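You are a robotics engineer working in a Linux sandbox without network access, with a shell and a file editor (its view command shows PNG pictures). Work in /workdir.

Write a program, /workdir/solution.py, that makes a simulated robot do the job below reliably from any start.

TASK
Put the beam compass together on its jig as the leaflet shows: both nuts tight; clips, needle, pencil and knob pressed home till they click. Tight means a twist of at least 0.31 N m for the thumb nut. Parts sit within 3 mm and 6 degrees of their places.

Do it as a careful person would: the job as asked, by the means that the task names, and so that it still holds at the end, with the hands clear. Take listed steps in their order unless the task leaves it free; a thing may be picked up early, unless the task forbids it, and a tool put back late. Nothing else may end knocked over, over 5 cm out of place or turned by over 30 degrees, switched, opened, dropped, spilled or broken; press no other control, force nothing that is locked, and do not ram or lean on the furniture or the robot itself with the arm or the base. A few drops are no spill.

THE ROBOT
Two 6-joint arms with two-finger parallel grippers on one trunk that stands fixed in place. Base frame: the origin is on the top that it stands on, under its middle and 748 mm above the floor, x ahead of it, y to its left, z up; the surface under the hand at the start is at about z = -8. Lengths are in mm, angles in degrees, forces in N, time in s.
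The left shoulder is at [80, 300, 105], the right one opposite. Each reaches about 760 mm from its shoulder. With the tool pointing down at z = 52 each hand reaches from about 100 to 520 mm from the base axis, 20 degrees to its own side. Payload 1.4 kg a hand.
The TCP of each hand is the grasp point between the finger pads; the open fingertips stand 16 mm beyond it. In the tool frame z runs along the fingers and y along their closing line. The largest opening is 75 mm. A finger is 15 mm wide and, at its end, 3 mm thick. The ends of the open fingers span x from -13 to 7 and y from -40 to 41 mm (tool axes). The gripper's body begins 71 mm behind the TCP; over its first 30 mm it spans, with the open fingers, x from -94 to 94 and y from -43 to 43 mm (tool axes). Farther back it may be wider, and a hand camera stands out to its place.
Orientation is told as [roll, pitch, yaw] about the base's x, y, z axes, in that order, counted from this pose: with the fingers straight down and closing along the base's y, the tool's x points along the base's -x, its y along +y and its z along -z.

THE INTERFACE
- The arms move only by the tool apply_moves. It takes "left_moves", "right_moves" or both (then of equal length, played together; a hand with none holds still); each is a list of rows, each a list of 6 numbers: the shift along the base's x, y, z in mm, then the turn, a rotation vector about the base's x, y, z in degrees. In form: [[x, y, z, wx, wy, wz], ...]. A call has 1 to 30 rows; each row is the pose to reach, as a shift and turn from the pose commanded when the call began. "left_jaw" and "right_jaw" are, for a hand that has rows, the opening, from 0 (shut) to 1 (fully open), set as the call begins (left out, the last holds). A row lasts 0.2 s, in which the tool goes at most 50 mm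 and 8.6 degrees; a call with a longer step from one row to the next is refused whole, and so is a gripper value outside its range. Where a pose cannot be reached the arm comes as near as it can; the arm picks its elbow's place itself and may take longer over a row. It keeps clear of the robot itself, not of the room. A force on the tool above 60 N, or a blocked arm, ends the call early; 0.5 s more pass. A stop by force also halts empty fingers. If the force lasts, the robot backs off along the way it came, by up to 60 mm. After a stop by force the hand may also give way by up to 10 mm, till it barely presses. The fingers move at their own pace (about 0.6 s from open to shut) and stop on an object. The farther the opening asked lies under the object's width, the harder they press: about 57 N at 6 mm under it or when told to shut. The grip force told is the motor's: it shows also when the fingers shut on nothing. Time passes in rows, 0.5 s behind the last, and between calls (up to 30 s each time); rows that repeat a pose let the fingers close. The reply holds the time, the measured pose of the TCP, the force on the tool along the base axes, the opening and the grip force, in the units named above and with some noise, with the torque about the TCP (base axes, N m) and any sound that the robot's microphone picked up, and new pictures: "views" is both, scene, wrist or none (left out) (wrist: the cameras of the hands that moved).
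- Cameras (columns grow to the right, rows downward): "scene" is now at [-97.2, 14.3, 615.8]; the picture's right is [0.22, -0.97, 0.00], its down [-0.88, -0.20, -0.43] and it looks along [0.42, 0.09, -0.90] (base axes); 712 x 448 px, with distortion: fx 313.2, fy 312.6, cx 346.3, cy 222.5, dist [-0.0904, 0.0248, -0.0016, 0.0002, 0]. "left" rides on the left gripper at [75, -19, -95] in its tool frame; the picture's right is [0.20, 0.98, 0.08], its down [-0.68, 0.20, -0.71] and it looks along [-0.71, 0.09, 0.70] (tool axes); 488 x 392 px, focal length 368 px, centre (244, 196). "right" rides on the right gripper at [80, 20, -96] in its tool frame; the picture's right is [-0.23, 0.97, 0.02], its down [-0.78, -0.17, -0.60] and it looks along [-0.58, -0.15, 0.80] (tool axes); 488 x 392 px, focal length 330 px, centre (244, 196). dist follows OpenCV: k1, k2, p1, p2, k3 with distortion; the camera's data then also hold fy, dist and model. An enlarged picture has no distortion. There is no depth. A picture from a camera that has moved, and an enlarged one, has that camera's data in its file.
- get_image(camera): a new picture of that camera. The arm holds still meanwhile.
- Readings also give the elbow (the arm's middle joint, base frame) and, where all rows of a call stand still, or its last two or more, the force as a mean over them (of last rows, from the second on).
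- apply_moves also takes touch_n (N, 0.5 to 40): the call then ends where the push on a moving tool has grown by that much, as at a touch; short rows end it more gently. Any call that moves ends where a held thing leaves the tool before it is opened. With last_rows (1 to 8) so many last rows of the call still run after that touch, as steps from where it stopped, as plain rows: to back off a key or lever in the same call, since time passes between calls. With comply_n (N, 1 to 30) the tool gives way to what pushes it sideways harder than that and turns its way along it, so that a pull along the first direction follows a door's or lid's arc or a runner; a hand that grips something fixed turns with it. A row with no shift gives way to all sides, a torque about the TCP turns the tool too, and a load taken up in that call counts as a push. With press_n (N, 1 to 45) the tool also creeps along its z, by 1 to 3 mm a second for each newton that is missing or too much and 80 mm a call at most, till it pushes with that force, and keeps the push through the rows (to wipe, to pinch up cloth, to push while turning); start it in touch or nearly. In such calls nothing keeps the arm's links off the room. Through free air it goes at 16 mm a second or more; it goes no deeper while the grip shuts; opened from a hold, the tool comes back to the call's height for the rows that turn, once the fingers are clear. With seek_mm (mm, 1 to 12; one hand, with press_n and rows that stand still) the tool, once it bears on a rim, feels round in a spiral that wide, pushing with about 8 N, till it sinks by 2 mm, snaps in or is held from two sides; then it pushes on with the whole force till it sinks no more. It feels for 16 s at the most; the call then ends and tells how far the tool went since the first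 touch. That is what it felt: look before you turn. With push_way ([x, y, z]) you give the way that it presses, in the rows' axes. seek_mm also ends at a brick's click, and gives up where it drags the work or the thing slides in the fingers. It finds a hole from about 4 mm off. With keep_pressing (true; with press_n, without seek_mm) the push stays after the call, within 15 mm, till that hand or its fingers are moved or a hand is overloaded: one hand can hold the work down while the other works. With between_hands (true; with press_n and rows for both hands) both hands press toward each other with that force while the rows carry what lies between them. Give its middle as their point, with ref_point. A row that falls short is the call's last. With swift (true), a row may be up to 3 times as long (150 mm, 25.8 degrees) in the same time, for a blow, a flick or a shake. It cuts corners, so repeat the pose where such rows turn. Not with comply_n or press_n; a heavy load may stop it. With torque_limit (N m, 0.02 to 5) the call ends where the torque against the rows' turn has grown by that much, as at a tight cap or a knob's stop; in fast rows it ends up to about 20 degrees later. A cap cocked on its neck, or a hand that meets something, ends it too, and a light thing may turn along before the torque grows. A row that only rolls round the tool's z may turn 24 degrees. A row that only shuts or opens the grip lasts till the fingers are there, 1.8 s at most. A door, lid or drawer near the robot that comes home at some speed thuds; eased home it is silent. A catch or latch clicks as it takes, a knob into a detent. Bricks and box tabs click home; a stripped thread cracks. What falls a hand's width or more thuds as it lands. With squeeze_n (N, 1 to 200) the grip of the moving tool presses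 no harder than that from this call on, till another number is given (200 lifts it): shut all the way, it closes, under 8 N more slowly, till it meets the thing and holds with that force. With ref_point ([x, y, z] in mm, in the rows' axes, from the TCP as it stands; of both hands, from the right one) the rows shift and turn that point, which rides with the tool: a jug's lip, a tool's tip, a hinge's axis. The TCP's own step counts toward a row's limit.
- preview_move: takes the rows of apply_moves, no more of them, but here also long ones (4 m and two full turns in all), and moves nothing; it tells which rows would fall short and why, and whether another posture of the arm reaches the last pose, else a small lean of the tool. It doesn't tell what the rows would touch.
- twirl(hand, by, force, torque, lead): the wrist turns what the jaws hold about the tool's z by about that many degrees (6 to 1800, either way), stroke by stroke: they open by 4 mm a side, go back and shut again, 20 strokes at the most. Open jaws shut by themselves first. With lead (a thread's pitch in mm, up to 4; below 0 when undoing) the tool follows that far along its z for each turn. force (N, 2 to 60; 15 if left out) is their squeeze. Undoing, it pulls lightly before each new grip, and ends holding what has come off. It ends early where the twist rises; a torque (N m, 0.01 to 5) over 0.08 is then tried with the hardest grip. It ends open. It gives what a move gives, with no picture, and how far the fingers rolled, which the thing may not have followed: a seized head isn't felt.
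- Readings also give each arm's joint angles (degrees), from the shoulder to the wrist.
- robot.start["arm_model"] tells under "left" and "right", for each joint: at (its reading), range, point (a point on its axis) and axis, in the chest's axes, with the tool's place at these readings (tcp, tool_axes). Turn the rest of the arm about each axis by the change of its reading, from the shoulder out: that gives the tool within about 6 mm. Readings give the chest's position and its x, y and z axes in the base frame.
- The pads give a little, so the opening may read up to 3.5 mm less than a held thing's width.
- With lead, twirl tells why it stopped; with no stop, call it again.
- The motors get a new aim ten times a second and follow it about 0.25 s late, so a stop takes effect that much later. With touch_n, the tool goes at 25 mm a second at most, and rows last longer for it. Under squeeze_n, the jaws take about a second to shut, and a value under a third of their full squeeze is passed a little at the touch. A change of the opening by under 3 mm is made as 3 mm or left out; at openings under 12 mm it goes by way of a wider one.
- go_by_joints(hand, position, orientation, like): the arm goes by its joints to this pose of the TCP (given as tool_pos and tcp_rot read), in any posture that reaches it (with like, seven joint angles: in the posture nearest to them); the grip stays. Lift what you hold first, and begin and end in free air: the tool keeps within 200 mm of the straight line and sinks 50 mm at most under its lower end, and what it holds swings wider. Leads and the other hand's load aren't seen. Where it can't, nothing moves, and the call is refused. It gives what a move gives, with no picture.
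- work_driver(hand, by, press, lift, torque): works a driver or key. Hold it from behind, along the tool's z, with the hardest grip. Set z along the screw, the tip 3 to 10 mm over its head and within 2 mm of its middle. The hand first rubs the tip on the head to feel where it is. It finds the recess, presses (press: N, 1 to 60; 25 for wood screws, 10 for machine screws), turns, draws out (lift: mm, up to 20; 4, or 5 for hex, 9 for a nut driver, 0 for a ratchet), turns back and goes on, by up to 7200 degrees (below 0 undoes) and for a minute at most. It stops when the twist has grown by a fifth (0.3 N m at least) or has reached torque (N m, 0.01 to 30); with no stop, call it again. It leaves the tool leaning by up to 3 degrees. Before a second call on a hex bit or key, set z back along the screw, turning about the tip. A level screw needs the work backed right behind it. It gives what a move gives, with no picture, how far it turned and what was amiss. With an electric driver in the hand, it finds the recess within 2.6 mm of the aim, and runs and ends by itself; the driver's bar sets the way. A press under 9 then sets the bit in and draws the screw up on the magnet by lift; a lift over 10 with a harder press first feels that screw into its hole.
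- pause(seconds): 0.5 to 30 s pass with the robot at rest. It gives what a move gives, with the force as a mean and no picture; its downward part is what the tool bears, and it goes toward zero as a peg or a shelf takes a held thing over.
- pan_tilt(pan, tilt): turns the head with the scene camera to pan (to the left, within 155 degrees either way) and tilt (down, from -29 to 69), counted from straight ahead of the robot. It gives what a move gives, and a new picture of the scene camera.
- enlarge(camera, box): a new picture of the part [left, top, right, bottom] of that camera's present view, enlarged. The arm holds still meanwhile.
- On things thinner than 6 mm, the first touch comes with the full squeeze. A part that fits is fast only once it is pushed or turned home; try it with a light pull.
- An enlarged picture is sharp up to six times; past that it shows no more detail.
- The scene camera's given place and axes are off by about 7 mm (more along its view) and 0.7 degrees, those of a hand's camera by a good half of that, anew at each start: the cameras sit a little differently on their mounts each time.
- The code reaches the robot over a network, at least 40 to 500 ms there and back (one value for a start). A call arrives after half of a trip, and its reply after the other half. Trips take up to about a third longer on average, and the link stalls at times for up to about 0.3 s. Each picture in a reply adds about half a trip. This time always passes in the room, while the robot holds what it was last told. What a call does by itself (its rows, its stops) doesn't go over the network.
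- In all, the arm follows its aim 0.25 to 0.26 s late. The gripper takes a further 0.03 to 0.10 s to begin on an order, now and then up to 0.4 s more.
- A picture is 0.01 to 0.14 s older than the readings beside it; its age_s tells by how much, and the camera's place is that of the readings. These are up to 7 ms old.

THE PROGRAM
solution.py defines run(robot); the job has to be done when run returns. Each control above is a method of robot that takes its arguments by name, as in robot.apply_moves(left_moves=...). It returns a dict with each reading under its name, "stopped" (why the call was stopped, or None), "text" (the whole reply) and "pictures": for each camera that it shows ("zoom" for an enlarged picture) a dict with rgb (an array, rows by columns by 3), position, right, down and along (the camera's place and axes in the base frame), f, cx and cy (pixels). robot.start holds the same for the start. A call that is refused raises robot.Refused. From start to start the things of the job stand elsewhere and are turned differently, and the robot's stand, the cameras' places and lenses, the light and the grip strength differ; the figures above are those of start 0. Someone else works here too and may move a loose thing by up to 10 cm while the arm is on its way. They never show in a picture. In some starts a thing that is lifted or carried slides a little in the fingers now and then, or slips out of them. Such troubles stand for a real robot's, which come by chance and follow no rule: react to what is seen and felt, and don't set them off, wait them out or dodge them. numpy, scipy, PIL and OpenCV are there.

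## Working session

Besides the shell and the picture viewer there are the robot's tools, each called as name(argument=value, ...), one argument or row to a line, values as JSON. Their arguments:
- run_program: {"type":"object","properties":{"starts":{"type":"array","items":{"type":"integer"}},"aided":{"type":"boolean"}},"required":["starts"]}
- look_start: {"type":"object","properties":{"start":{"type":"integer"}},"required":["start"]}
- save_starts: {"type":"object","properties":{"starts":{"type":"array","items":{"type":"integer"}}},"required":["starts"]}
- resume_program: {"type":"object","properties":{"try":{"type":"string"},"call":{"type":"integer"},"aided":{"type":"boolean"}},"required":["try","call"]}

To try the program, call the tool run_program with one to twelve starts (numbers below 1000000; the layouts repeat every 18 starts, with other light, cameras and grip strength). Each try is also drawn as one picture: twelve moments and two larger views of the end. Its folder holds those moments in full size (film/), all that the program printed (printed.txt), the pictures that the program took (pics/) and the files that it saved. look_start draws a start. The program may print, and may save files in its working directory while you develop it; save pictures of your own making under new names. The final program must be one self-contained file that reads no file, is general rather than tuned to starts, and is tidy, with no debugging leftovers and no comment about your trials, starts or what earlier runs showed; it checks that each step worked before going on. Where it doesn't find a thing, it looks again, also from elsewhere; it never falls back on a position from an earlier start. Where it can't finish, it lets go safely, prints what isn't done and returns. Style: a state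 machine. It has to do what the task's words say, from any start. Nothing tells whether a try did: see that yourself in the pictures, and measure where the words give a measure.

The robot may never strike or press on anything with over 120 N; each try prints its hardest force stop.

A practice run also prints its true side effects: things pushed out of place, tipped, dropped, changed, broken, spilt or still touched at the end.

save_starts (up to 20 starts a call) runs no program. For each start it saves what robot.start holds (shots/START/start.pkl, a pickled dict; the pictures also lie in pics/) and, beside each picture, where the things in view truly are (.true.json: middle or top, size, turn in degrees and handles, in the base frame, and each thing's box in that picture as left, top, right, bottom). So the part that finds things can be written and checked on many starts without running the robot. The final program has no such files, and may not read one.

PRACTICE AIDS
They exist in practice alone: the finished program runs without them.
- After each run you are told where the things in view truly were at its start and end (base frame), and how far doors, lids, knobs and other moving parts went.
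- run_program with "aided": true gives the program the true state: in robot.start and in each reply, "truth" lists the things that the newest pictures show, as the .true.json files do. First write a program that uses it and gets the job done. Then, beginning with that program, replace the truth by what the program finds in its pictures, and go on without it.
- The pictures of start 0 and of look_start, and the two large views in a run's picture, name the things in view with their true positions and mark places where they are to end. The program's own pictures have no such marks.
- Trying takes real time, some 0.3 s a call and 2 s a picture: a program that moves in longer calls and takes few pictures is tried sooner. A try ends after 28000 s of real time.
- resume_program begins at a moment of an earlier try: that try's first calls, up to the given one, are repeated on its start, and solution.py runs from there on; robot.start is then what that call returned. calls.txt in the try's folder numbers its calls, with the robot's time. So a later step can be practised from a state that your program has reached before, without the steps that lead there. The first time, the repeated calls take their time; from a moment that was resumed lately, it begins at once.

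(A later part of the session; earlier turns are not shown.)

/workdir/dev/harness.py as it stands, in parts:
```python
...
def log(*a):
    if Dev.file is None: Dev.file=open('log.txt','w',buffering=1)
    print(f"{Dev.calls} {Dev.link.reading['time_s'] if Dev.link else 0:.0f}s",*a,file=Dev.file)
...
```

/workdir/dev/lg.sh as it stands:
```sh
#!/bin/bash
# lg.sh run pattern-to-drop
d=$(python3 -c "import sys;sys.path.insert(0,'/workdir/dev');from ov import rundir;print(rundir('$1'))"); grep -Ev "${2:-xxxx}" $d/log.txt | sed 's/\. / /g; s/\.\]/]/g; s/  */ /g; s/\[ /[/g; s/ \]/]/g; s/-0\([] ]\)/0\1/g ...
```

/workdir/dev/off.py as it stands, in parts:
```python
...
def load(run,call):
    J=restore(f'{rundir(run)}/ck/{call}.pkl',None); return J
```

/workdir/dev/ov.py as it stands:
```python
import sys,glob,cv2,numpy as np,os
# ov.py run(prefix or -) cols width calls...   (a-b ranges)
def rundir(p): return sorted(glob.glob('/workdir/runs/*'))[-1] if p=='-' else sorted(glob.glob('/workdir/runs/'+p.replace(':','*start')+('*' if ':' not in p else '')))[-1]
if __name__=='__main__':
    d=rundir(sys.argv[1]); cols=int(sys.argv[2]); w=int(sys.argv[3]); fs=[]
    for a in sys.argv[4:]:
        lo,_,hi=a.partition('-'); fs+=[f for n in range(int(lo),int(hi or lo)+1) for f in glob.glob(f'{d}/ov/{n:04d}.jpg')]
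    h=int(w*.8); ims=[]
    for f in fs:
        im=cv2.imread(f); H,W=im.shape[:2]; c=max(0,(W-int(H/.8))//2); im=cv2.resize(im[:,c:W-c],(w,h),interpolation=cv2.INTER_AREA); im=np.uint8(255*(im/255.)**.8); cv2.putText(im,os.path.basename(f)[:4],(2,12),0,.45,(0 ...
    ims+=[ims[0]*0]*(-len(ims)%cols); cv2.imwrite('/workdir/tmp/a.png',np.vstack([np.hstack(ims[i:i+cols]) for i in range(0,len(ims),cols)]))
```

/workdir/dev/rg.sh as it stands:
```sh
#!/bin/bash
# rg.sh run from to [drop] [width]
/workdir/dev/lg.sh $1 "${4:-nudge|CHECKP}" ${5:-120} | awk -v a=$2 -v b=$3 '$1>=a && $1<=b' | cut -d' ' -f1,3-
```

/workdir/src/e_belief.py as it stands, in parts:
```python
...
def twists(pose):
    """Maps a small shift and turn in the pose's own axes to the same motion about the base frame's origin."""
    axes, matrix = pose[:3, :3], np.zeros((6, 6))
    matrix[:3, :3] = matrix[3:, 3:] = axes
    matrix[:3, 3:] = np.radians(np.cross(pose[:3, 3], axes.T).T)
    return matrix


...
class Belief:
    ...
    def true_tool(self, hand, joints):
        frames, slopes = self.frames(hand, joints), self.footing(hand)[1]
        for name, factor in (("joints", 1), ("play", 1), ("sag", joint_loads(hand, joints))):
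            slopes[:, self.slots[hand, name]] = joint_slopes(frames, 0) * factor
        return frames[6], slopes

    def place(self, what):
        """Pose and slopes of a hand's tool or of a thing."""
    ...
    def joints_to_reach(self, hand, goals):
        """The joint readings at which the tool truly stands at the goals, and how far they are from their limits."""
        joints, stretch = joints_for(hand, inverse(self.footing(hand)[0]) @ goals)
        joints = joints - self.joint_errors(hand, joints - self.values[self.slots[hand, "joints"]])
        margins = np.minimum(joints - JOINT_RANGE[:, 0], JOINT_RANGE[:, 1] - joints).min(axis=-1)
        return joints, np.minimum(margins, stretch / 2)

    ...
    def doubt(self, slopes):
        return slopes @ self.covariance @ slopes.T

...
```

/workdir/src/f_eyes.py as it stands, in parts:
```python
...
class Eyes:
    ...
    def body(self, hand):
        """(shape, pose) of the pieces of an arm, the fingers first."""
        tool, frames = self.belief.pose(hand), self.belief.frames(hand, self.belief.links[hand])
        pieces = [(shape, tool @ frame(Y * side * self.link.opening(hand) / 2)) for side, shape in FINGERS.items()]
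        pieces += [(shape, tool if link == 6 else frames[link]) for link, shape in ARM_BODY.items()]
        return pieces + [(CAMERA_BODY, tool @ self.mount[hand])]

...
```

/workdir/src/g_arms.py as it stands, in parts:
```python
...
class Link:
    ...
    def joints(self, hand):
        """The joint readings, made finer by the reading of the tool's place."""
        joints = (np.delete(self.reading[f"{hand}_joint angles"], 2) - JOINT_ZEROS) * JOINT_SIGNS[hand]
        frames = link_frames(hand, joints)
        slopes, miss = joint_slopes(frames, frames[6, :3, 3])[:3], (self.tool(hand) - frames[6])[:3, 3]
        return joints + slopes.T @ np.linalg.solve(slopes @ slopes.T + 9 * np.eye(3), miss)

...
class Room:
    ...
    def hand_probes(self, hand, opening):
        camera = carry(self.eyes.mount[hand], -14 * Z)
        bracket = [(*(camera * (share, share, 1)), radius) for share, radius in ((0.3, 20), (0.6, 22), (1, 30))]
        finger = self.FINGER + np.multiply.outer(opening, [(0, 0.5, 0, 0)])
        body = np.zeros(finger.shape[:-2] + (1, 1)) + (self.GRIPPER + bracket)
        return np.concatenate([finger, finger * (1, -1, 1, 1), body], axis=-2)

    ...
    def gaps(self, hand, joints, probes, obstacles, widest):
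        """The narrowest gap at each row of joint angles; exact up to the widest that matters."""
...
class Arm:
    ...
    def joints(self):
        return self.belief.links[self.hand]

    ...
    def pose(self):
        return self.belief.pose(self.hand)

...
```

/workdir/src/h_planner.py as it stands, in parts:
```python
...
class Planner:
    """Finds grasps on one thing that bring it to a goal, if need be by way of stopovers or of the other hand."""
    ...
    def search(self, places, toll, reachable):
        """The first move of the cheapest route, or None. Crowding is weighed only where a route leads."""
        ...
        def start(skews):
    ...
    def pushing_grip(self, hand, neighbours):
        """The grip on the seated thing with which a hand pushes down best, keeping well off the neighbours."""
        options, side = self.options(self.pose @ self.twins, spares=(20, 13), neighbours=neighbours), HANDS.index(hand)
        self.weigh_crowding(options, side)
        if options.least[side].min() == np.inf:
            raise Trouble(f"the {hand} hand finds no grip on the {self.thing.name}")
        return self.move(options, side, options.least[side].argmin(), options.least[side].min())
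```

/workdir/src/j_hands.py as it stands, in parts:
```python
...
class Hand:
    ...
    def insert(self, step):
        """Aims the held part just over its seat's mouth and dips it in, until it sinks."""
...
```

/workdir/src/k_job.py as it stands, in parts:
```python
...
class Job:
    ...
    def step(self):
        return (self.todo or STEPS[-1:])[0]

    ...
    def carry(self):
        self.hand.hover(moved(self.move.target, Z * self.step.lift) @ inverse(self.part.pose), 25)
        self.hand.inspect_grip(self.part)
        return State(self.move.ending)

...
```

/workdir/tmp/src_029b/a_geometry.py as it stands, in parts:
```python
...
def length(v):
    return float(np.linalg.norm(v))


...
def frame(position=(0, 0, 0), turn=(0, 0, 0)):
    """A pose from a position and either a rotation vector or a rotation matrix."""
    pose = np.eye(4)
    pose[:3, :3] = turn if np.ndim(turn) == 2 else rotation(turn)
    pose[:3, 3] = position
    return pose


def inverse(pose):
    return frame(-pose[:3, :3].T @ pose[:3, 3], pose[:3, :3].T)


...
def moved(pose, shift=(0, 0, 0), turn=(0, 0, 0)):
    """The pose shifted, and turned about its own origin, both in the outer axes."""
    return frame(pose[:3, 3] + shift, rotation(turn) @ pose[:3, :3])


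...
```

resume_program(
  try="030_start4",
  call=1016,
  aided=true,
)

```text
start 4: the program ran to its end; ended at 2023 s after 42 calls; force stops 0; side effects: the hand isn't clear of beam bar; picture: runs/033_start4/film.png
truly, at the start (base frame, mm): needle head middle [384.0, 251.0, 28.0], turned -109.0 degrees; pencil head middle [375.0, 362.0, 22.0], turned 38.0 degrees; compass beam middle [397.0, -273.0, 16.0], turned -175.0 degrees; pressure pad middle [326.0, 314.0, 13.0], turned -97.0 degrees; pressure pad middle [317.0, 239.0, 13.0], turned -97.0 degrees; thumb nut middle [232.0, 307.0, 8.0], turned -66.0 degrees; end clip middle [403.0, -214.0, 8.0], turned -130.0 degrees; thumb nut middle [267.0, 236.0, 8.0], turned 115.0 degrees; end clip middle [418.0, -116.0, -1.0], turned 45.0 degrees; compass needle middle [277.0, -192.0, 56.0], turned -85.0 degrees; holder pencil middle [281.0, -239.0, 61.0], turned -85.0 degrees; wooden knob middle [457.0, -90.0, 3.0], turned 17.0 degrees; head board middle [327.0, 276.0, 1.0], turned -97.0 degrees; beam board middle [394.0, -227.0, 24.0], turned -85.0 degrees; white t-shirt middle [433.0, -517.0, 31.0], its own corners (two of the hem, then the upper outer ends) [[426.0, -456.0, -2.0], [437.0, -518.0, -2.0], [344.0, -567.0, -3.0], [505.0, -460.0, -3.0]], the middle of its top edge [440.0, -608.0, -1.0], 19% lying open; laundry tray middle [427.0, -517.0, 19.0], turned -84.0 degrees
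truly, at the end (base frame, mm): needle head middle [299.0, 105.0, 73.0], turned -84.0 degrees; pencil head middle [315.0, -39.0, 73.0], turned -84.0 degrees; compass beam middle [320.0, 35.0, 75.0], turned -84.0 degrees; pressure pad middle [328.0, -37.0, 87.0], turned -85.0 degrees; pressure pad middle [312.0, 107.0, 86.0], turned -86.0 degrees; thumb nut middle [312.0, 106.0, 97.0], turned -9.0 degrees; end clip middle [332.0, -72.0, 79.0], turned -83.0 degrees; thumb nut middle [328.0, -37.0, 97.0], turned -163.0 degrees; compass needle middle [284.0, 103.0, 69.0], turned -41.0 degrees; compass jig middle [306.0, 33.0, 35.0], turned -84.0 degrees; head board middle [327.0, 276.0, 1.0], turned -97.0 degrees; compass leaflet middle [623.0, 25.0, 125.0], turned -82.0 degrees
```

```bash
cd /workdir; dev/lg.sh 033:4 'see|nudge|photo|miss|CHECKP|push r' 170 | cut -d' ' -f1,3- | sed 's/\.0//g' | tail -12; grep SURVEY runs/030_start{4,6}/log.txt | cut -c1-60
```

```text
1041 TRUTH [('e head', [299, 105, 72], [46, 99], 1), ('needle', [283, 103, 70], [17, 122], 0)]
1043 push l [0 0 -12] F [1 0 12] [0.1 -0.1 0] d [-0.9 0.4 -0.9 0.1 0.3 -0.1] False
1044 TRUTH [('e head', [299, 105, 72], [45, 99], 1), ('needle', [283, 103, 69], [17, 122], 0)]
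1046 push l [0 0 -15] F [1 0 16] [0 -0.1 0] d [-0.3 0.2 -0.9 0.1 0.2 -0.1] False
1047 TRUTH [('e head', [299, 105, 72], [45, 100], 2), ('needle', [283, 103, 69], [16, 121], 0)]
1049 CALL apply_moves {'swift': False} heard: snap
1049 push l [0 0 -18] F [-2 -2 18] [0.1 -0.4 0] d [-0.3 0.2 -1.2 0 0.1 0] True
1050 TRUTH [('e head', [299, 105, 72], [46, 99], 0), ('needle', [283, 103, 69], [16, 121], 0)]
1051 push l [0 0 0] F [-2 1 3] [0 0.1 -0.1] d [2.5 -0.6 3.4 -0.1 -1 0.1] True
1053 TRUTH [('e head', [299, 105, 73], [46, 99], 0), ('needle', [284, 103, 69], [16, 121], 0)]
1057 PLAN needle left insert cost 3.2 open 32 lean 30/0 cpu 1
1057 END cpu 2
runs/030_start4/log.txt:57 88s SURVEY 0.953 jig[309.  27.  3
runs/030_start6/log.txt:54 57s SURVEY 1.048 jig[288.  64.  3
```

```bash
cd /workdir; python3 dev/ov.py 032:6 3 480 1120 1129 1156; for s in 2 3 4 5 6 7 8; do echo -n "$s: "; python3 - $s <<'E'
import sys,re
out=[];cur=[]
for l in open(f'/workdir/runs/030_start{sys.argv[1]}/log.txt'):
    if 'CHECKPOINT press' in l: cur=[l.split('press')[1].split('cpu')[0].strip()]; out.append(cur)
    m=re.search(r'push . \[(.*?)\].* d \[(.*?)\] (\w+)',l)
    if m:
        f=[float(x) for x in m[1].split()]; d=[float(x) for x in m[2].split()]
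        if abs(f[0])<.6 and abs(f[1])<.6 and f[2]<0: cur.append(f"{-d[2]:.1f}"+(f'!{-f[2]:.0f}' if m[3]=='True' else ''))
print(*(' '.join(c) for c in out),sep='\n   ')
E
done
```

```text
2: clip 1 0.5 0.6 0.6 0.7 0.6 2.0!21
3: clip 1 0.3 0.3 0.4 0.2 0.5 2.1!21
   clip 2 0.7 0.8 0.9 0.6 0.7 1.5 2.9!24
   needle 1.4 0.5 0.7 1.1!15
   pencil 1.9 1.0 0.9 1.0 0.9 2.0 3.9!24
   knob 0.5 0.4 1.4!12
4: clip 1
   clip 1 0.4 0.6 0.5 0.4 0.2 1.6 2.2 2.9!27
   clip 2 0.5 0.5 1.5!12
   needle 1.4 1.0 0.8 1.0 2.2!18
   pencil 1.2 0.8 0.6 0.7 1.1 2.0 3.5 0.9!27
   knob 0.6 0.3 0.9 1.4!15
5: 
6: clip 1 0.5 0.3 0.5 0.3 0.4 0.8 2.6!24
   clip 2 0.6 0.6 0.2 0.7 0.9 2.0 3.0 1.4!27
   needle 0.2 0.7 0.5 0.2 0.2 0.6 2.0 2.8 0.8 0.0 0.3 0.1 0.3 0.2 0.3
   needle 0.8 0.9 2.1 2.7 3.1
   needle
   needle 0.3 0.4 0.6 0.2 0.6 1.7 3.1 0.7 0.5 0.1 0.4 0.2 0.2 0.3
7: 
8: clip 1 0.5 0.4 0.4 0.4 0.4 2.3 2.8 1.4!27
```

View /workdir/tmp/a.png

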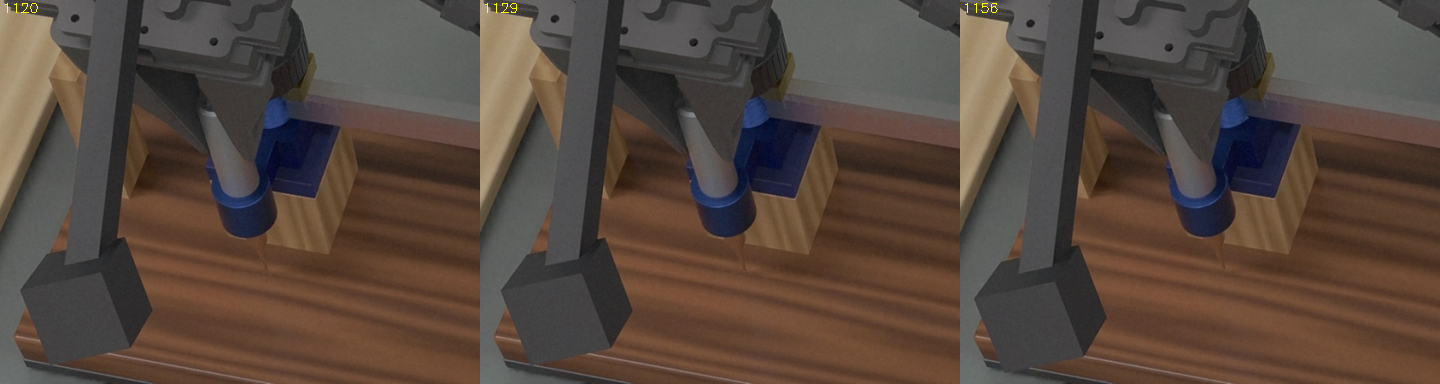

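```bash
cd /workdir; cat dev/off.py; cat > exp/g1.py <<'E'
import sys; sys.path.insert(0,'/workdir/dev')
from off import *
for run,call in (('030:6',1103),('030:4',1016),('030:3',1334)):
    J=load(run,call); helper=J.hand
    nb=[(s,p,1) for s,p in J.eyes.body(helper.name)]
    m=Planner(J.room,J.part).pushing_grip(J.step.presser,nb); tool=J.belief.pose(J.part)@m.tool
    jig=J.belief.pose(J.jig); print(run,'cost',round(m.cost,1),'tool in jig\n',(inverse(jig)@tool)[:3].round(2))
    for dz in (0,3,6):
        q=J.belief.joints_to_reach(m.hand,moved(tool,-Z*dz))[0]
        print(dz,{n:J.room.gaps(m.hand,q,J.room.hand_probes(m.hand,11),[(J.things[n].kind.shape,J.belief.pose(J.things[n]),J.belief.scale)],20).round(1)[0] for n in('nut 1','nut 2')})
    print('helper',{n:J.room.gaps(helper.name,helper.arm.joints,J.room.hand_probes(helper.name,6),[(J.things[n].kind.shape,J.belief.pose(J.things[n]),J.belief.scale)],20).round(1)[0] for n in('nut 1','nut 2')},(inverse(jig)@helper.arm.pose)[:3,2:].T.round(2).tolist())
E
python3 exp/g1.py
```

```text
# exec this: loads src and harness, gives load(run,call)
import glob,os,sys,types
os.chdir('/workdir/tmp')
for f in sorted(glob.glob('/workdir/src/*.py'))+['/workdir/dev/harness.py']: exec(compile(open(f).read(),f,'exec'))
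sys.path.insert(0,'/workdir/dev'); from ov import rundir
def load(run,call):
    J=restore(f'{rundir(run)}/ck/{call}.pkl',None); return J
030:6 cost 1.1 tool in jig
 [[  0.    -1.    -0.   -78.34]
 [ -0.96  -0.     0.27 -33.73]
 [ -0.27   0.    -0.96 117.45]]
0 {'nut 1': np.float64(0.9), 'nut 2': np.float64(100.8)}
3 {'nut 1': np.float64(0.5), 'nut 2': np.float64(97.8)}
6 {'nut 1': np.float64(-2.5), 'nut 2': np.float64(94.8)}
helper {'nut 1': np.float64(85.0), 'nut 2': np.float64(-1.1)} [[-0.5, 0.01, -0.87], [43.01, -0.37, 101.26]]
030:4 cost 3.2 tool in jig
 [[ -0.01   1.    -0.01 -72.12]
 [  0.87   0.01   0.5  -32.54]
 [  0.5   -0.    -0.87 110.07]]
0 {'nut 1': np.float64(6.1), 'nut 2': np.float64(94.0)}
3 {'nut 1': np.float64(6.3), 'nut 2': np.float64(91.0)}
6 {'nut 1': np.float64(6.7), 'nut 2': np.float64(88.0)}
helper {'nut 1': np.float64(78.1), 'nut 2': np.float64(0.2)} [[-0.51, 0.0, -0.86], [40.56, 0.41, 94.24]]
030:3 cost 4.8 tool in jig
 [[ -0.2    0.97  -0.16 -71.28]
 [  0.77   0.26   0.58 -34.26]
 [  0.61  -0.    -0.8  109.34]]
0 {'nut 1': np.float64(4.4), 'nut 2': np.float64(93.9)}
3 {'nut 1': np.float64(4.5), 'nut 2': np.float64(90.9)}
6 {'nut 1': np.float64(5.5), 'nut 2': np.float64(87.9)}
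helper {'nut 1': np.float64(77.2), 'nut 2': np.float64(6.0)} [[-0.61, 0.01, -0.79], [24.74, 0.56, 92.85]]
```

```bash
cd /workdir; sed -n 1,200p src/d_vision.py
```

```text
# --------------------------------------------------------------------------- finding shapes in pictures

PAINTS = {  # ranges of hue, saturation and brightness
    "red": ((-14, 10), (0.30, 1), (40, 999)),
    "orange": ((12, 32), (0.37, 1), (50, 999)),
    "blue": ((-142, -115), (0.18, 1), (15, 999)),
    "purple": ((-108, -75), (0.09, 0.3), (40, 999)),
    "brass": ((27, 50), (0.25, 0.55), (40, 999)),
    "brown": ((3, 26), (0.14, 0.36), (40, 150)),
    "walnut": ((8, 29), (0.18, 0.38), (50, 170)),
    "pine": ((20, 42), (0.10, 0.3), (90, 999)),
    "steel": ((-180, 180), (0, 0.07), (75, 999)),
    "black": ((-180, 180), (0, 0.1), (0, 58)),
    "paper": ((-180, 180), (0, 0.08), (140, 999)),
}
OPPONENT = np.float32([[0.33, 0.33, 0.33], [1, -1, 0], [-0.4, -0.4, 0.8]])
CHROMA = np.float32([[1, -0.5, -0.5], [0, 0.866, -0.866], [1, 1, 1]])
DIRECTIONS = 8


def hue_saturation_brightness(rgb):
    a, b, total = cv2.split(cv2.transform(rgb, CHROMA))
    return np.degrees(np.arctan2(b, a)), cv2.magnitude(a, b) / (total + 12), np.maximum.reduce(cv2.split(rgb))


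def likeness(colours, paint, glossy):
    """From 0 to 1: how well hue, saturation and brightness suit a paint, which gloss may wash out."""
    ranges, result = np.float32(PAINTS[paint]), 1
    if glossy:
        ranges = ranges * np.float32([[1, 1], [0.5, 1.2], [0.7, 1.5]]) + np.float32([[-14, 5], [0, 0.02], [0, 0]])
    for value, (low, high), ramp in zip(colours, ranges, (7, 0.06, 25)):
        result = result * np.clip(1 - np.maximum(low - value, value - high) / ramp, 0, 1)
    return result


class Picture:
    """A picture without distortion, balanced to the camera's white."""

    def __init__(self, camera, data, white, mount):
        self.camera, self.rgb, self.white = camera, data["rgb"], np.float32(white)
        self.mount, self.glossy = mount, camera in HANDS
        self.focal, self.centre = data["f"], np.array([data["cx"], data["cy"]]) - 0.5
        self.size = np.array(self.rgb.shape[1::-1])

    def project(self, points):
        return points[..., :2] / np.maximum(points[..., 2:], 1) * self.focal + self.centre

    def slopes(self, points, directions, origin):
        """How far points move along directions in the picture as their shape shifts, and turns about the origin."""
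        shift = np.c_[directions, -np.sum(directions * points[:, :2], axis=1) / points[:, 2]]
        shift *= self.focal / points[:, 2:]
        return np.c_[shift, np.radians(np.cross(points - origin, shift))]

    @lru_cache(maxsize=6)
    def blurred(self, step):
        return cv2.GaussianBlur(cv2.transform(np.float32(self.rgb), np.diag(1 / self.white)), (0, 0), 0.55 * step)

    @lru_cache(maxsize=2)
    def cues(self, step, paints):
        """Reduced maps, from 0 to 100: edges of each direction, then likeness to each paint, then unlikeness."""
        small = cv2.resize(self.blurred(step), None, fx=1 / step, fy=1 / step, interpolation=cv2.INTER_LINEAR)
        image = cv2.transform(small, OPPONENT)
        across, down = cv2.Sobel(image, -1, 1, 0) / 4, cv2.Sobel(image, -1, 0, 1) / 4
        xx, xy, yy = (cv2.transform(a * b, np.ones((1, 3))) / (image[..., 0] + 30) ** 2
                      for a, b in ((across, across), (across, down), (down, down)))
        maps = []
        for angle in np.arange(DIRECTIONS) * math.pi / DIRECTIONS:
            cos, sin = math.cos(angle), math.sin(angle)
            energy = np.maximum(3 * (cos * cos * xx + 2 * cos * sin * xy + sin * sin * yy) - 2 * (xx + yy), 0)
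            maps.append(energy / (energy + 0.15 ** 2))
        colours = hue_saturation_brightness(small)
        alike = [likeness(colours, paint, self.glossy) for paint in paints]
        return np.uint8(np.array(maps + alike + [1 - each for each in alike]) * 100)


class Outline:
    """The edge points of a shape that a picture should show, with their outward normals in the picture."""

    def __init__(self, picture, shape, pose, screens, most):
        index, contour = shape.edges_facing(inverse(pose)[:3, 3])
        points = carry(pose, shape.points[index])
        inside = np.all(np.abs(picture.project(points) - picture.size / 2) < picture.size / 2 - 4, axis=1)
        inside = np.flatnonzero(inside & (points[:, 2] > 25))
        lengths = np.linalg.norm(np.cross(shape.tangents[index[inside]] @ pose[:3, :3].T, unit(points[inside])), axis=1)
        evenly = inside[np.diff(np.round(np.cumsum(lengths)), prepend=0) > 0]
        chosen = tried = thinned(evenly, 2 * most)
        chosen = chosen[~shape.hides(inverse(pose)[:3, 3], shape.points[index[chosen]])]
        unscreened = len(chosen)
        for screen, seen_from, grown in screens:
            chosen = chosen[~screen.hides(seen_from[:3, 3], carry(seen_from, points[chosen]), grown)]
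        self.share = len(inside) / max(len(index), 1) * len(chosen) / max(unscreened, 1)
        self.extent = len(chosen) * len(evenly) / max(len(tried), 1) * shape.spacing
        chosen = thinned(chosen, most)
        index, self.contour, self.points = index[chosen], contour[chosen], points[chosen]
        self.pixels, self.paints = picture.project(self.points), shape.paints[index]
        along, outward = (picture.project(self.points + 0.1 * way @ pose[:3, :3].T) - self.pixels
                          for way in (shape.tangents[index], shape.face_a[index] + shape.face_b[index]))
        self.normals = unit(along[:, ::-1] * (-1, 1))
        self.normals[np.sum(self.normals * outward, axis=1) < 0] *= -1

    def __len__(self):
        return len(self.points)

    def steps_across(self, picture, reach):
        """Offsets and weights of the colour steps across each edge, and how well the colour inside each suits."""
        step = max(1.0, round(reach / 5) / 2)
        offsets = np.arange(-math.ceil(reach / step) - 3, math.ceil(reach / step) + 4) * step
        line = self.pixels[:, None] + offsets[:, None] * self.normals[:, None]
        aside = 1.5 * step * (self.normals[:, ::-1] * (1, -1))[:, None]
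        rows = [cv2.remap(picture.blurred(step), np.float32(line + k * aside), None, cv2.INTER_LINEAR,
                          borderMode=cv2.BORDER_REPLICATE) for k in (-1, 0, 1)]
        mean = sum(rows) / 3
        colours, suits = np.array(hue_saturation_brightness(mean)), np.zeros(mean.shape[:2])
        for paint in set(self.paints):
            suits[self.paints == paint] = likeness(colours[:, self.paints == paint], paint, picture.glossy)
        profile = cv2.transform(mean, OPPONENT)
        change = np.linalg.norm(profile[:, 3:-1] - profile[:, 1:-3], axis=2)
        sideways = np.linalg.norm(cv2.transform(rows[2] - rows[0], OPPONENT), axis=2)[:, 3:-3] / 1.5
        before, here, after = change[:, :-2], change[:, 1:-1], change[:, 2:]
        exact = np.clip((before - after) / np.minimum(2 * (before - 2 * here + after), -1e-6), -0.5, 0.5)
        energy = np.maximum(here ** 2 - 2 * sideways ** 2, 0) / (profile[:, 3:-3, 0] + 30) ** 2
        weights = ((here > before) & (here >= after)) * energy / (energy + 0.08 ** 2)
        mirrors = np.isin(self.paints, ("steel", "brass", "pine"))[:, None]
        weights *= 1 - np.where(mirrors, 0.4, 0.8) * (1 - suits[:, :-6])
        return offsets[3:-3] + step * exact, weights, suits[:, :-6]


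@dataclass
class Sighting:
    """A shape's pose before the camera, what the picture tells about it, and how well it bears it out."""
    pose: np.ndarray
    information: np.ndarray
    pull: np.ndarray
    edges: float
    ends: float
    colour: float
    share: float
    surprise: float

    @property
    def score(self):
        return self.edges * (0.6 + 0.4 * self.colour) - 0.003 * self.surprise


def grain(picture, shape, pose):
    """The size, in pixels, of the cells in which a shape is searched."""
    millimetres = np.clip(shape.radius / 14, 1.1, 2.5 if shape.radius < 200 else 5)
    return max(1.5, round(2 * millimetres * picture.focal / max(carry(pose, shape.middle)[2], shape.radius, 60)) / 2)


def slid(picture, pose, doubt, anchor, pixel):
    """The likeliest pose, given the doubt about it, that puts the anchor point on the pixel."""
    for _ in range(2):
        point = carry(pose, anchor)
        slopes = picture.slopes(np.array([point, point]), np.eye(2), pose[:3, 3])
        step = doubt @ slopes.T @ np.linalg.solve(slopes @ doubt @ slopes.T, pixel - picture.project(point))
        pose = moved(pose, step[:3], step[3:])
    return pose


def search(picture, shape, poses, doubt, reach, screens=(), taken=()):
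    """Slides each pose over the picture, by up to reach pixels, avoiding taken areas. Gives (score, pose), best first."""
    step = grain(picture, shape, poses[0])
    cells, paints = math.ceil(reach / step), sorted(set(shape.paints))
    maps = picture.cues(step, tuple(paints)).copy()
    for layer, area in itertools.product(maps, taken):
        cv2.fillConvexPoly(layer, cv2.convexHull(np.int32(area / step)), 20)
    maps = np.pad(maps, ((0, 0), (cells + 3,) * 2, (cells + 3,) * 2), constant_values=20)
    windows = np.lib.stride_tricks.sliding_window_view(maps, (2 * cells + 1,) * 2, axis=(1, 2))

    def mean_of(layer, pixels):
        column, row = np.int32((pixels + 0.5) / step + 3).T
        return windows[layer, row, column].sum(axis=0, dtype=np.uint16) / np.float32(100 * max(len(row), 1))

    found = []
    for pose in poses:
        outline = Outline(picture, shape, pose, screens, 100)
        if len(outline) < 12:
            continue
        direction = np.int32(np.round(np.arctan2(*outline.normals.T[::-1]) / math.pi * DIRECTIONS)) % DIRECTIONS
        rim = thinned(np.flatnonzero(outline.contour), 40)
        layer, offset = DIRECTIONS + np.searchsorted(paints, outline.paints[rim]), 1.3 * step * outline.normals[rim]
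        scores = (0.6 * mean_of(direction, outline.pixels) + 0.28 * mean_of(layer, outline.pixels[rim] - offset)
                  + 0.12 * mean_of(layer + len(paints), outline.pixels[rim] + offset))
        _, best, _, cell = cv2.minMaxLoc(scores)
        anchor = outline.points.mean(axis=0)
        pixel = picture.project(anchor) + (np.array(cell) - cells) * step
        found.append((best, slid(picture, pose, doubt, carry(inverse(pose), anchor), pixel)))
    return sorted(found, key=lambda each: -each[0])


def fit(picture, shape, pose, expected, doubt, screens=()):
    """Draws the shape's edges onto the picture's, starting at pose and held by the doubt about the expected pose."""
    stiffness = np.linalg.inv(doubt)
    widest = 2.2 * grain(picture, shape, pose)
    for reach in np.geomspace(max(widest, 4), max(widest / 8, 2.5), 4):
        outline = Outline(picture, shape, pose, screens, 250)
        if len(outline) < 12:
```

```bash
cd /workdir; dev/rg.sh 030:2 655 724 'nudge|CHECKP|prev|see .* (jig|pad|nut|leaf|pencil|needle|board|knob)' 130 | tail -42
```

```text
698 see right clip 1 True [0.85 e0.87 c0.98 sh0.51 su3] d 0.2mm 0.1deg
698 miss [18.53 -11.67 -6.5 -0.99 -3.63 -0.08] F [3.4 6.3 1.6]
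700 see right beam True [0.92 e0.93 c1.00 sh0.11 su1] d 0.1mm 0.1deg
700 see right clip 1 True [0.90 e0.91 c0.97 sh0.60 su0] d 0.0mm 0.0deg
700 miss [20.32 -12.27 2.86 -1.6 -4.82 -0.15] F [-2.4 -2.1 -4.4]
702 see right beam True [0.87 e0.87 c1.00 sh0.11 su1] d 0.1mm 0.2deg
702 see right clip 1 True [0.87 e0.88 c0.97 sh0.60 su0] d 0.0mm 0.0deg
702 miss [20.21 -13.14 4.03 -1.83 -4.86 0.16] F [-0.1 -0.1 -1]
704 see right beam True [0.89 e0.89 c1.00 sh0.11 su0] d 0.1mm 0.1deg
704 see right clip 1 True [0.89 e0.90 c0.98 sh0.60 su0] d 0.0mm 0.0deg
704 miss [22.64 -11.72 7.16 -1.58 -5.7 -0.17] F [-1 -1.1 -2.1]
706 see right beam True [0.91 e0.91 c1.00 sh0.11 su0] d 0.0mm 0.1deg
706 see right clip 1 True [0.86 e0.87 c0.97 sh0.60 su0] d 0.0mm 0.0deg
706 miss [20.05 -12.44 0.93 -1.48 -4.54 -0.03] F [-2.4 -4.2 -3.3]
708 see right beam True [0.90 e0.90 c1.00 sh0.12 su1] d 0.1mm 0.1deg
708 see right clip 1 True [0.89 e0.90 c0.98 sh0.60 su0] d 0.0mm 0.0deg
708 miss [24.43 -15.24 17.03 -2.99 -6.92 -0.29] F [-0.3 0 0.2]
710 see right beam True [0.93 e0.93 c1.00 sh0.12 su0] d 0.3mm 0.1deg
710 see right clip 1 True [0.85 e0.86 c0.97 sh0.60 su0] d 0.0mm 0.0deg
710 miss [23.15 -12.51 2.48 -1.47 -5.35 -0.35] F [-3 -3.7 -3.5]
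712 see right beam None [0.12 e0.20 c0.20 sh0.11 su5] [0.42 e0.57 c0.55 sh0.14 su16] d 0.0mm 0.0deg
712 see right clip 1 True [0.69 e0.73 c0.86 sh0.60 su0] d 0.0mm 0.0deg
712 miss [20.05 -12.97 3.19 -1.75 -4.82 -0.16] F [2.9 3.4 -0.3]
714 see right beam True [0.91 e0.91 c1.00 sh0.11 su1] d 0.2mm 0.0deg
714 see right clip 1 True [0.89 e0.90 c0.97 sh0.60 su0] d 0.0mm 0.0deg
714 miss [19.91 -12.94 2.94 -1.64 -4.77 -0.43] F [-2.5 -3.9 -3.9]
716 see right beam True [0.89 e0.89 c1.00 sh0.11 su0] d 0.1mm 0.1deg
716 see right clip 1 True [0.86 e0.86 c0.98 sh0.60 su0] d 0.0mm 0.0deg
716 miss [18.87 -9.87 7.93 -1.15 -5.21 -0.05] F [-2.3 -3.1 -2.9]
718 see right beam True [0.90 e0.91 c1.00 sh0.12 su0] d 0.1mm 0.1deg
718 see right clip 1 True [0.86 e0.87 c0.98 sh0.59 su0] d 0.0mm 0.0deg
718 miss [23.24 -12.45 2.23 -1.26 -5.37 -0.09] F [-1.9 -5.4 -4.2]
720 see right beam True [0.90 e0.90 c1.00 sh0.11 su0] d 0.1mm 0.0deg
720 see right clip 1 True [0.87 e0.88 c0.97 sh0.59 su0] d 0.0mm 0.0deg
720 miss [22.38 -15.5 11.59 -2.63 -6.05 0.12] F [-1.4 -1.9 -1.8]
722 see right beam True [0.90 e0.90 c1.00 sh0.11 su0] d 0.3mm 0.1deg
722 see right clip 1 True [0.88 e0.89 c0.97 sh0.59 su0] d 0.0mm 0.0deg
722 miss [25.34 -13.6 4.56 -1.61 -6.16 -0.1] F [-1.9 -4.7 -4.1]
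722 aim 15 72.3
723 CALL apply_moves {'swift': False} stops so far: 1, the hardest at 60 N | stopped in row 6 (right hand): the force on the
724 CALL go_by_joints {'hand': 'right', 'position': [302.4, 165.1, 132.4], 'orientation': [-2.7, -25.5, 88.9], 'like': [61.6
724 TROUBLE insert the right arm did not get there: stopped in row 6 (right hand): the force on the tool passed its limit at
```

```bash
cd /workdir; dev/rg.sh 030:2 600 698 'nudge|CHECKP|prev|see' 130 | tail -32; dev/rg.sh 030:2 696 702 'see|miss' 130; dev/rg.sh 030:2 724 724 'see|miss|TROU' 260 | head -1
```

```text
600 miss [1.24 0.04 1.44 -0.08 0.07 0.15] F [-1.6 2.1 -0.2]
602 miss [-0.36 -0.25 0.02 0.05 -0.2 0.1] F [-1 3.4 -1]
606 wind 0.6 179 False
610 miss [0.29 -1.31 -0.11 0.49 -0.06 -0.07] F [3 -4.4 3.1]
613 CALL apply_moves {'swift': False, 'squeeze_n': 20, 'torque_limit': 0.2} stopped in row 12 (left hand): the torque grew b
621 wind -0.1 75 True
626 VERIFY nut 2 [0.1 0.4 -0.3 -0.5 0.1 0]
636 exam right clip 1 0.86 [361 -211 12] up [-1 0 0]
636 PLAN clip 1 right set_down cost 18.3 open 36 lean 24/53 cpu 4.5
638 PLAN clip 1 right set_down cost 18.6 open 36 lean 24/53 cpu 3.4
644 miss [0.94 -0.89 0.31 0.08 -0.05 0.16] F [-1.2 -0.6 0.7]
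646 miss [0.01 0.64 0.2 -0.14 -0.07 -0.06] F [0.8 1.1 1.2]
650 PLAN clip 1 right set_down cost 16.7 open 0 lean 24/50 cpu 2.1
655 miss [-3.58 -0.29 3.23 -0.28 -0.21 0.07] F [-2.6 -3.6 0.9]
657 miss [-2.11 0.21 2.34 -0.38 -0.06 -0.04] F [-1.8 -1.1 1.8]
659 miss [0.29 -0.62 -0.36 0 -0.39 0.36] F [0.3 -0.7 1.1]
660 dip 6.0 1.1 [-3.6 -2.9 3]
671 exam right clip 1 0.81 [413 -227 11] up [0 0 1]
671 PLAN clip 1 right insert cost 2.2 open 36 lean 17/15 cpu 1.0
673 PLAN clip 1 right insert cost 2.4 open 36 lean 17/15 cpu 0.1
679 miss [0.24 1.74 -1.1 -1.57 6.9 -2.07] F [-1.6 0.3 1.1]
681 miss [-1.89 -0.39 0.71 -0.38 0.07 -0.14] F [-1.5 -0.7 -0.9]
683 miss [0.3 -0.17 0.28 -0.06 -0.24 -0.02] F [-0.7 -0.5 0.3]
687 PLAN clip 1 right insert cost 2.7 open 0 lean 9/13 cpu 0.0
694 miss [28.54 -22.52 1.07 -4.19 -6.22 0.2] F [0 -0.6 -1.5]
696 miss [23.73 -13.87 9.48 -2.35 -6.28 -0.53] F [0 1.4 -2.1]
698 miss [18.53 -11.67 -6.5 -0.99 -3.63 -0.08] F [3.4 6.3 1.6]
724 CALL go_by_joints {'hand': 'right', 'position': [302.4, 165.1, 132.4], 'orientation': [-2.7, -25.5, 88.9], 'like': [61.6, 55.5, 0.0, 21.4, 79.1, 81.1, -24.8]} stops so far: 1, the hardest at 60 N
```

```bash
cd /workdir; grep -n "JOINT_RANGE =" -A2 src/*.py; awk '$1==1 && $3>50' runs/030_start2/lags.txt | head -8 | awk '{print $2,"|",$3,$4,$5,$6,$7,$8,"|",$21,$22,$23,$24,$25,$26,"|",$27,$28,$29,$30,$31,$32}'; python3 - <<'E'
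import pickle,glob
s=pickle.load(open(glob.glob('/workdir/shots/*/start.pkl')[0],'rb'))
for h in('left','right'): print([ (j['at'],j['range']) for j in s['arm_model'][h]['joints']] if 'joints' in s['arm_model'][h] else s['arm_model'][h])
E
dev/rg.sh 030:2 686 696 'nudge|CHECKP|prev' 130
```

```text
src/a_geometry.py:91:JOINT_RANGE = np.array([[-145, 145], [-88, 118], [-88, 85], [-178, -2], [-88, 88], [-118, 118]], float)
src/a_geometry.py-92-FINGERS_DOWN = np.diag([-1.0, 1.0, -1.0])
src/a_geometry.py-93-WRIST_TO_TOOL = frame((-44, 0, -166.3), FINGERS_DOWN)
33.0 | 61.98 -14.32 25.53 -40.25 -15.84 101.5 | 27.39 -19.96 21.47 -23.42 -40.02 118.05 | 0.5 1.0 0.75 0.83 0.76 0.6
33.0 | 60.28 -10.75 20.54 -35.3 -4.42 -99.59 | 51.42 33.27 -23.47 0.43 -57.22 7.34 | 0.5 0.77 1.11 0.93 0.72 0.66
33.0 | 73.44 -34.59 27.96 -18.13 -21.95 11.51 | 13.27 -23.58 7.41 17.11 -17.68 110.75 | 0.6 0.4 0.79 0.81 0.88 0.21
33.0 | 58.19 31.74 -37.2 -8.23 3.44 30.3 | 47.3 26.73 -59.14 26.81 18.82 41.65 | 0.42 1.13 0.94 4.02 0.36 0.38
5.0 | 58.42 31.28 -27.67 -11.76 4.01 29.9 | -0.05 -0.22 2.89 -0.94 0.19 -0.12 | 0.1 1.76 0.5 0.51 0.39 0.59
6.0 | 58.32 29.86 -23.1 -15.14 3.56 29.3 | -0.08 0.15 -2.42 2.28 0.0 0.08 | 0.48 1.25 0.62 0.59 0.41 0.63
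33.0 | 63.93 53.18 -73.34 -10.46 7.86 23.7 | 48.78 38.48 -86.29 29.64 -2.47 -50.14 | 0.42 2.98 3.85 6.17 0.65 0.63
5.0 | 62.34 57.27 -73.93 -9.92 7.17 24.7 | -0.37 0.95 0.0 0.0 -0.17 0.25 | 0.4 2.51 4.01 8.14 0.45 0.51
{'at': [0.6, 25.11, 0.0, 76.74, 78.92, 89.05, 1.03], 'range': [[-148.0, 173.0], [-88.0, 118.0], [0.0, 0.0], [2.0, 175.0], [-88.0, 88.0], [2.0, 178.0], [-118.0, 118.0]], 'point': [[60.0, 300.0, -40.9], [80.0, 299.8, 0.0], [80.0, 299.8, 0.0], [192.0, 298.6, 239.1], [444.1, 296.0, 247.5], [482.6, 295.6, 172.9], [442.6, 295.4, 138.2]], 'axis': [[0.0, 0.0, -1.0], [0.0104, 0.9999, 0.0], [0.0, 0.0, 0.0], [0.0104, 0.9999, 0.0], [0.0104, 0.9999, 0.0], [0.9999, -0.0104, -0.0136], [0.0138, 0.0164, 0.9998]], 'slides': [False, False, False, False, False, False, False], 'tcp': [396.8, 292.9, 7.8], 'tool_axes': [[-0.9999, -0.0076, 0.0139], [-0.0079, 0.9998, -0.0163], [-0.0138, -0.0164, -0.9998]]}
{'at': [0.69, 25.94, 0.0, 73.7, 81.52, 89.17, 1.09], 'range': [[-148.0, 173.0], [-88.0, 118.0], [0.0, 0.0], [2.0, 175.0], [-88.0, 88.0], [2.0, 178.0], [-118.0, 118.0]], 'point': [[60.0, -300.0, -40.9], [80.0, -299.7, 0.0], [80.0, -299.7, 0.0], [195.5, -298.3, 237.4], [447.0, -295.3, 255.6], [485.0, -294.9, 180.8], [444.8, -294.9, 146.3]], 'axis': [[0.0, 0.0, 1.0], [-0.012, 0.9999, 0.0], [0.0, 0.0, 0.0], [-0.012, 0.9999, 0.0], [-0.012, 0.9999, 0.0], [-0.9997, -0.012, 0.0201], [-0.0203, 0.0143, -0.9997]], 'slides': [False, False, False, False, False, False, False], 'tcp': [398.2, -292.7, 16.3], 'tool_axes': [[-0.9998, 0.0071, 0.0204], [0.0073, 0.9999, 0.0141], [-0.0203, 0.0143, -0.9997]]}
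686 see right clip 1 True [0.84 e0.86 c0.98 sh0.60 su4] d 2.2mm 2.2deg
687 PLAN clip 1 right insert cost 2.7 open 0 lean 9/13 cpu 0.0
689 see right clip 1 True [0.83 e0.84 c0.96 sh0.60 su0] d 0.3mm 0.1deg
690 see right jig True [0.36 e0.40 c0.82 sh0.04 su1] [0.62 e0.74 c0.94 sh0.07 su33] d 18.6mm 1.2deg
690 see right beam True [0.84 e0.85 c0.99 sh0.14 su2] d 1.3mm 1.0deg
690 see right clip 1 True [0.90 e0.90 c0.98 sh0.60 su0] d 0.1mm 0.1deg
691 see scene jig None [0.12 e0.17 c0.29 sh0.22 su1] [0.52 e0.69 c0.72 sh0.24 su30] d 0.0mm 0.0deg
691 see scene beam False [0.11 e0.21 c0.89 sh0.32 su30] [0.35 e0.52 c0.54 sh0.38 su23] d 0.0mm 0.0deg
691 see scene clip 1 None d 0.0mm 0.0deg
693 see scene jig None [0.11 e0.17 c0.25 sh0.26 su3] [0.53 e0.69 c0.73 sh0.23 su30] d 0.0mm 0.0deg
693 see scene beam False [0.15 e0.16 c0.93 sh0.32 su2] [0.20 e0.24 c0.85 sh0.35 su8] d 0.0mm 0.0deg
693 see scene clip 1 None d 0.0mm 0.0deg
694 see right jig True [0.71 e0.78 c0.84 sh0.07 su7] d 2.5mm 0.6deg
694 see right beam True [0.90 e0.90 c1.00 sh0.13 su1] d 0.3mm 0.1deg
694 see right clip 1 True [0.88 e0.89 c0.97 sh0.60 su0] d 0.0mm 0.1deg
694 miss [28.54 -22.52 1.07 -4.19 -6.22 0.2] F [0 -0.6 -1.5]
696 see right jig True [0.61 e0.74 c0.78 sh0.08 su20] [0.69 e0.75 c0.79 sh0.08 su2] d 3.5mm 0.5deg
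696 see right beam True [0.89 e0.90 c1.00 sh0.12 su1] d 0.2mm 0.2deg
696 see right clip 1 True [0.87 e0.88 c0.97 sh0.60 su0] d 0.0mm 0.0deg
696 miss [23.73 -13.87 9.48 -2.35 -6.28 -0.53] F [0 1.4 -2.1]
```

```bash
cd /workdir; python3 dev/ov.py 030:2 3 480 690 691 694; dev/rg.sh 030:2 724 745 'nudge|CHECKP|prev|CALL' 130 | head -12
```

```text
724 TROUBLE insert the right arm did not get there: stopped in row 6 (right hand): the force on the tool passed its limit at
728 PLAN clip 1 right set_down cost 13.9 open 0 lean 22/12 cpu 1.8
730 see right clip 1 True [0.84 e0.85 c0.98 sh0.59 su0] d 0.1mm 0.8deg
731 see right beam board True [0.69 e0.70 c1.00 sh0.27 su3] d 0.9mm 0.3deg
733 see right beam board True [0.64 e0.66 c0.96 sh0.27 su2] [0.65 e0.67 c0.95 sh0.27 su0] d 0.5mm 0.1deg
733 miss [-0.18 0.3 1.7 0.13 -0.24 -0.12] F [0.8 1.2 2]
734 dip 8.1 7.7 [-2.2 0.2 1.2]
737 see right clip 1 True [0.76 e0.77 c0.99 sh0.89 su1] d 3.0mm 3.6deg
738 see scene jig True [0.29 e0.37 c0.63 sh0.67 su8] [0.59 e0.75 c0.75 sh0.86 su29] d 16.9mm 1.8deg
739 see scene clip 1 True [0.80 e0.83 c0.94 sh0.63 su4] d 1.6mm 0.4deg
744 see right beam board True [0.67 e0.69 c1.00 sh0.29 su7] d 1.7mm 0.3deg
745 exam right clip 1 0.8 [411 -232 13] up [-0.1 0 1]
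```

View /workdir/tmp/a.png

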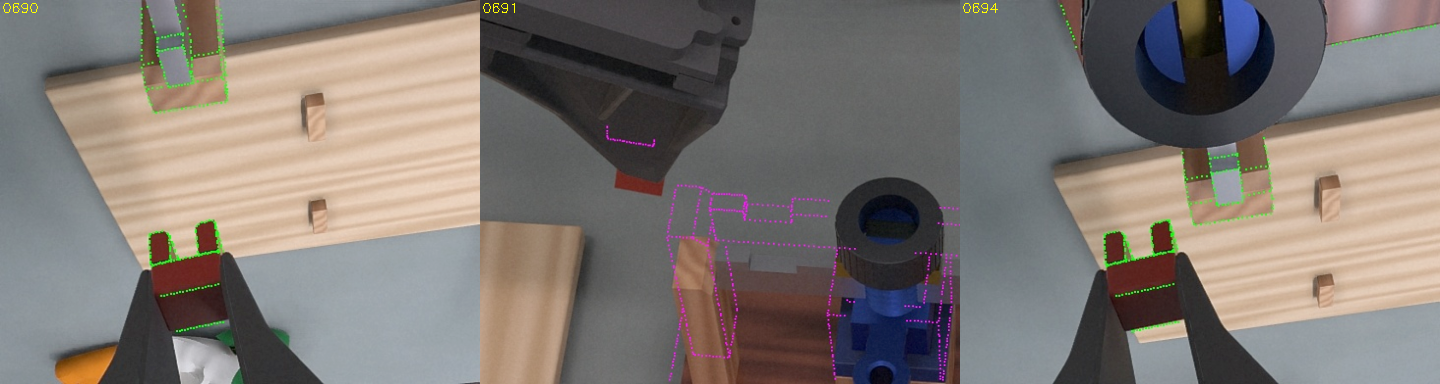

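```bash
cd /workdir; cat > exp/g2.py <<'E'
import sys; sys.path.insert(0,'/workdir/dev')
from off import *
run,hand=sys.argv[1:3]; q=np.array([62,57,-74,-10,7,25.])*((1,1,1,1,1,1) if hand=='right' else (-1,1,1,1,-1,-1))
last=None
for c in sorted(int(f[:-4]) for f in os.listdir(rundir(run)+'/ck')):
    J=load(run,c)
    if not J.jig.located or c>int(sys.argv[3]): continue
    T,S=J.belief.true_tool(hand,q); S=np.linalg.solve(twists(frame(T[:3,3])),S-J.belief.place(J.jig)[1]); p=carry(inverse(J.belief.pose(J.jig)),T[:3,3])
    if last is None or length(p-last)>1.2: print(c,J.step.part,J.state.name,p.round(1),np.sqrt(np.diag(J.belief.doubt(S)))[:3].round(1),*[J.belief.values[J.belief.slots[hand,n]].round(1) for n in('foot','joints')],round(J.belief.scale,3)); last=p
E
python3 exp/g2.py 030:2 right 760 | sed 's/  */ /g'
```

```text
62 needle head CHOOSE_STEP [-172.3 21.4 152.9] [16.2 15. 20.9] [0. 0. 0. 0. 0. 0.] [0. 0. 0. 0. 0. 0.] 0.984
77 needle head CHOOSE_STEP [-164.2 23.7 149.4] [16.1 15. 20.9] [0. 0. 0. 0. 0. 0.] [0. 0. 0. 0. 0. 0.] 0.988
93 needle head CHOOSE_STEP [-138.9 36.7 125.7] [1.3 1. 2.2] [ 7.6 1.6 -8.5 -0.4 -1. -0. ] [-1.5 0.1 0.7 6.5 -0.1 4.3] 0.986
148 pencil head CHOOSE_STEP [-138. 37.5 125.7] [1.5 1.2 2.2] [15. -2.4 -7.7 -0.5 -1.6 -0. ] [-0.6 0.1 0.4 6.7 -0.1 4.5] 0.987
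198 beam CHOOSE_STEP [-136.9 36.3 126. ] [1.5 1.1 2.2] [ 16.8 -2.8 -12.1 -0.6 -1.7 -0. ] [-0.5 0.1 0.1 7. -0.1 4.4] 0.991
252 pad 1 CHOOSE_STEP [-137.7 37.1 125.1] [0.4 0.7 0.6] [ 23.5 -0.1 -11.6 -0.1 -1.8 -0. ] [-0.3 0.3 0.2 6.5 -0.3 4.5] 0.991
626 clip 1 CHOOSE_STEP [-137.2 36.3 126. ] [1.1 0.9 0.9] [ 23.5 -0.4 -11.1 -0.1 -1.9 -0. ] [-0.3 0.4 0.1 6.6 -0.3 4.5] 0.992
673 clip 1 TAKE [-135.2 39.7 126.8] [0.8 0.8 0.9] [ 23.3 0.1 -13.1 -0.2 -1.8 -0. ] [-0.7 0.4 -0.4 6.9 -0.2 4.5] 0.992
724 clip 1 RECOVER [-136.3 20.4 128. ] [0.5 0.7 0.7] [ 22.9 0. -14.5 -0.2 -1.8 -0. ] [-0.6 0.4 -0.4 7.2 -0.2 4.4] 0.992
747 clip 1 TAKE [-134.4 35.3 128. ] [0.9 0.6 1. ] [ 22.6 0.3 -15.1 -0.1 -1.8 -0. ] [-0.6 0.5 -0.5 7.4 -0.2 4.3] 0.992
```

```bash
cd /workdir; cat > exp/g3.py <<'E'
import sys; sys.path.insert(0,'/workdir/dev')
from off import *
R=sys.argv[1]; ds=[]
for d in sorted(glob.glob(f'/workdir/runs/{R}_start*')):
    s=d.split('start')[1]; L=open(d+'/log.txt').read().split('\n')
    for i,l in enumerate(L):
        if 'CHECKPOINT insert' in l:
            m=re.search(r'see (\w+) jig (\w+) .*d ([\d.]+)mm',L[i+1])
            if m:
                ds.append(float(m[3]))
                if float(m[3])>4 or m[2]!='True':
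                    J=load(f'{R}:{s}',int(l.split()[0])); print(s,J.step.part,J.hand.arm.joints.round(),L[i+1].split('see')[1][:100],J.belief.values[J.belief.slots[m[1],'foot']][:3].round())
print(np.percentile(ds,[50,75,90]))
E
python3 exp/g3.py 030 | sed 's/\. / /g; s/  */ /g'
```

```text
0 beam [ 50 42 -52 -5 10 40.] right jig True [0.68 e0.79 c0.87 sh0.35 su22] d 5.4mm 0.6deg [-7 -6 -3.]
0 pad 2 [-51 35 -42 -5 9 47.] left jig None d 0.0mm 0.0deg [ 4 -0 -4.]
2 clip 1 [ 64 53 -73 -10 8 24.] right jig True [0.36 e0.40 c0.82 sh0.04 su1] [0.62 e0.74 c0.94 sh0.07 su33] d 18.6mm 1.2deg [ 23 0 -13.]
2 clip 1 [ 62 42 -49 -16 14 24.] right jig True [0.39 e0.65 c0.67 sh0.09 su58] [0.60 e0.71 c0.71 sh0.09 su8] d 7.7mm 2.1deg [ 23 0 -15.]
4 needle [ 64 43 -60 -6 -22 -57.] right jig None d 0.0mm 0.0deg [-8 1 -0.]
6 needle [-46 -30 32 -48 25 26.] left jig None d 0.0mm 0.0deg [-2 -1 6.]
[1.2 1.8 2.2]
```

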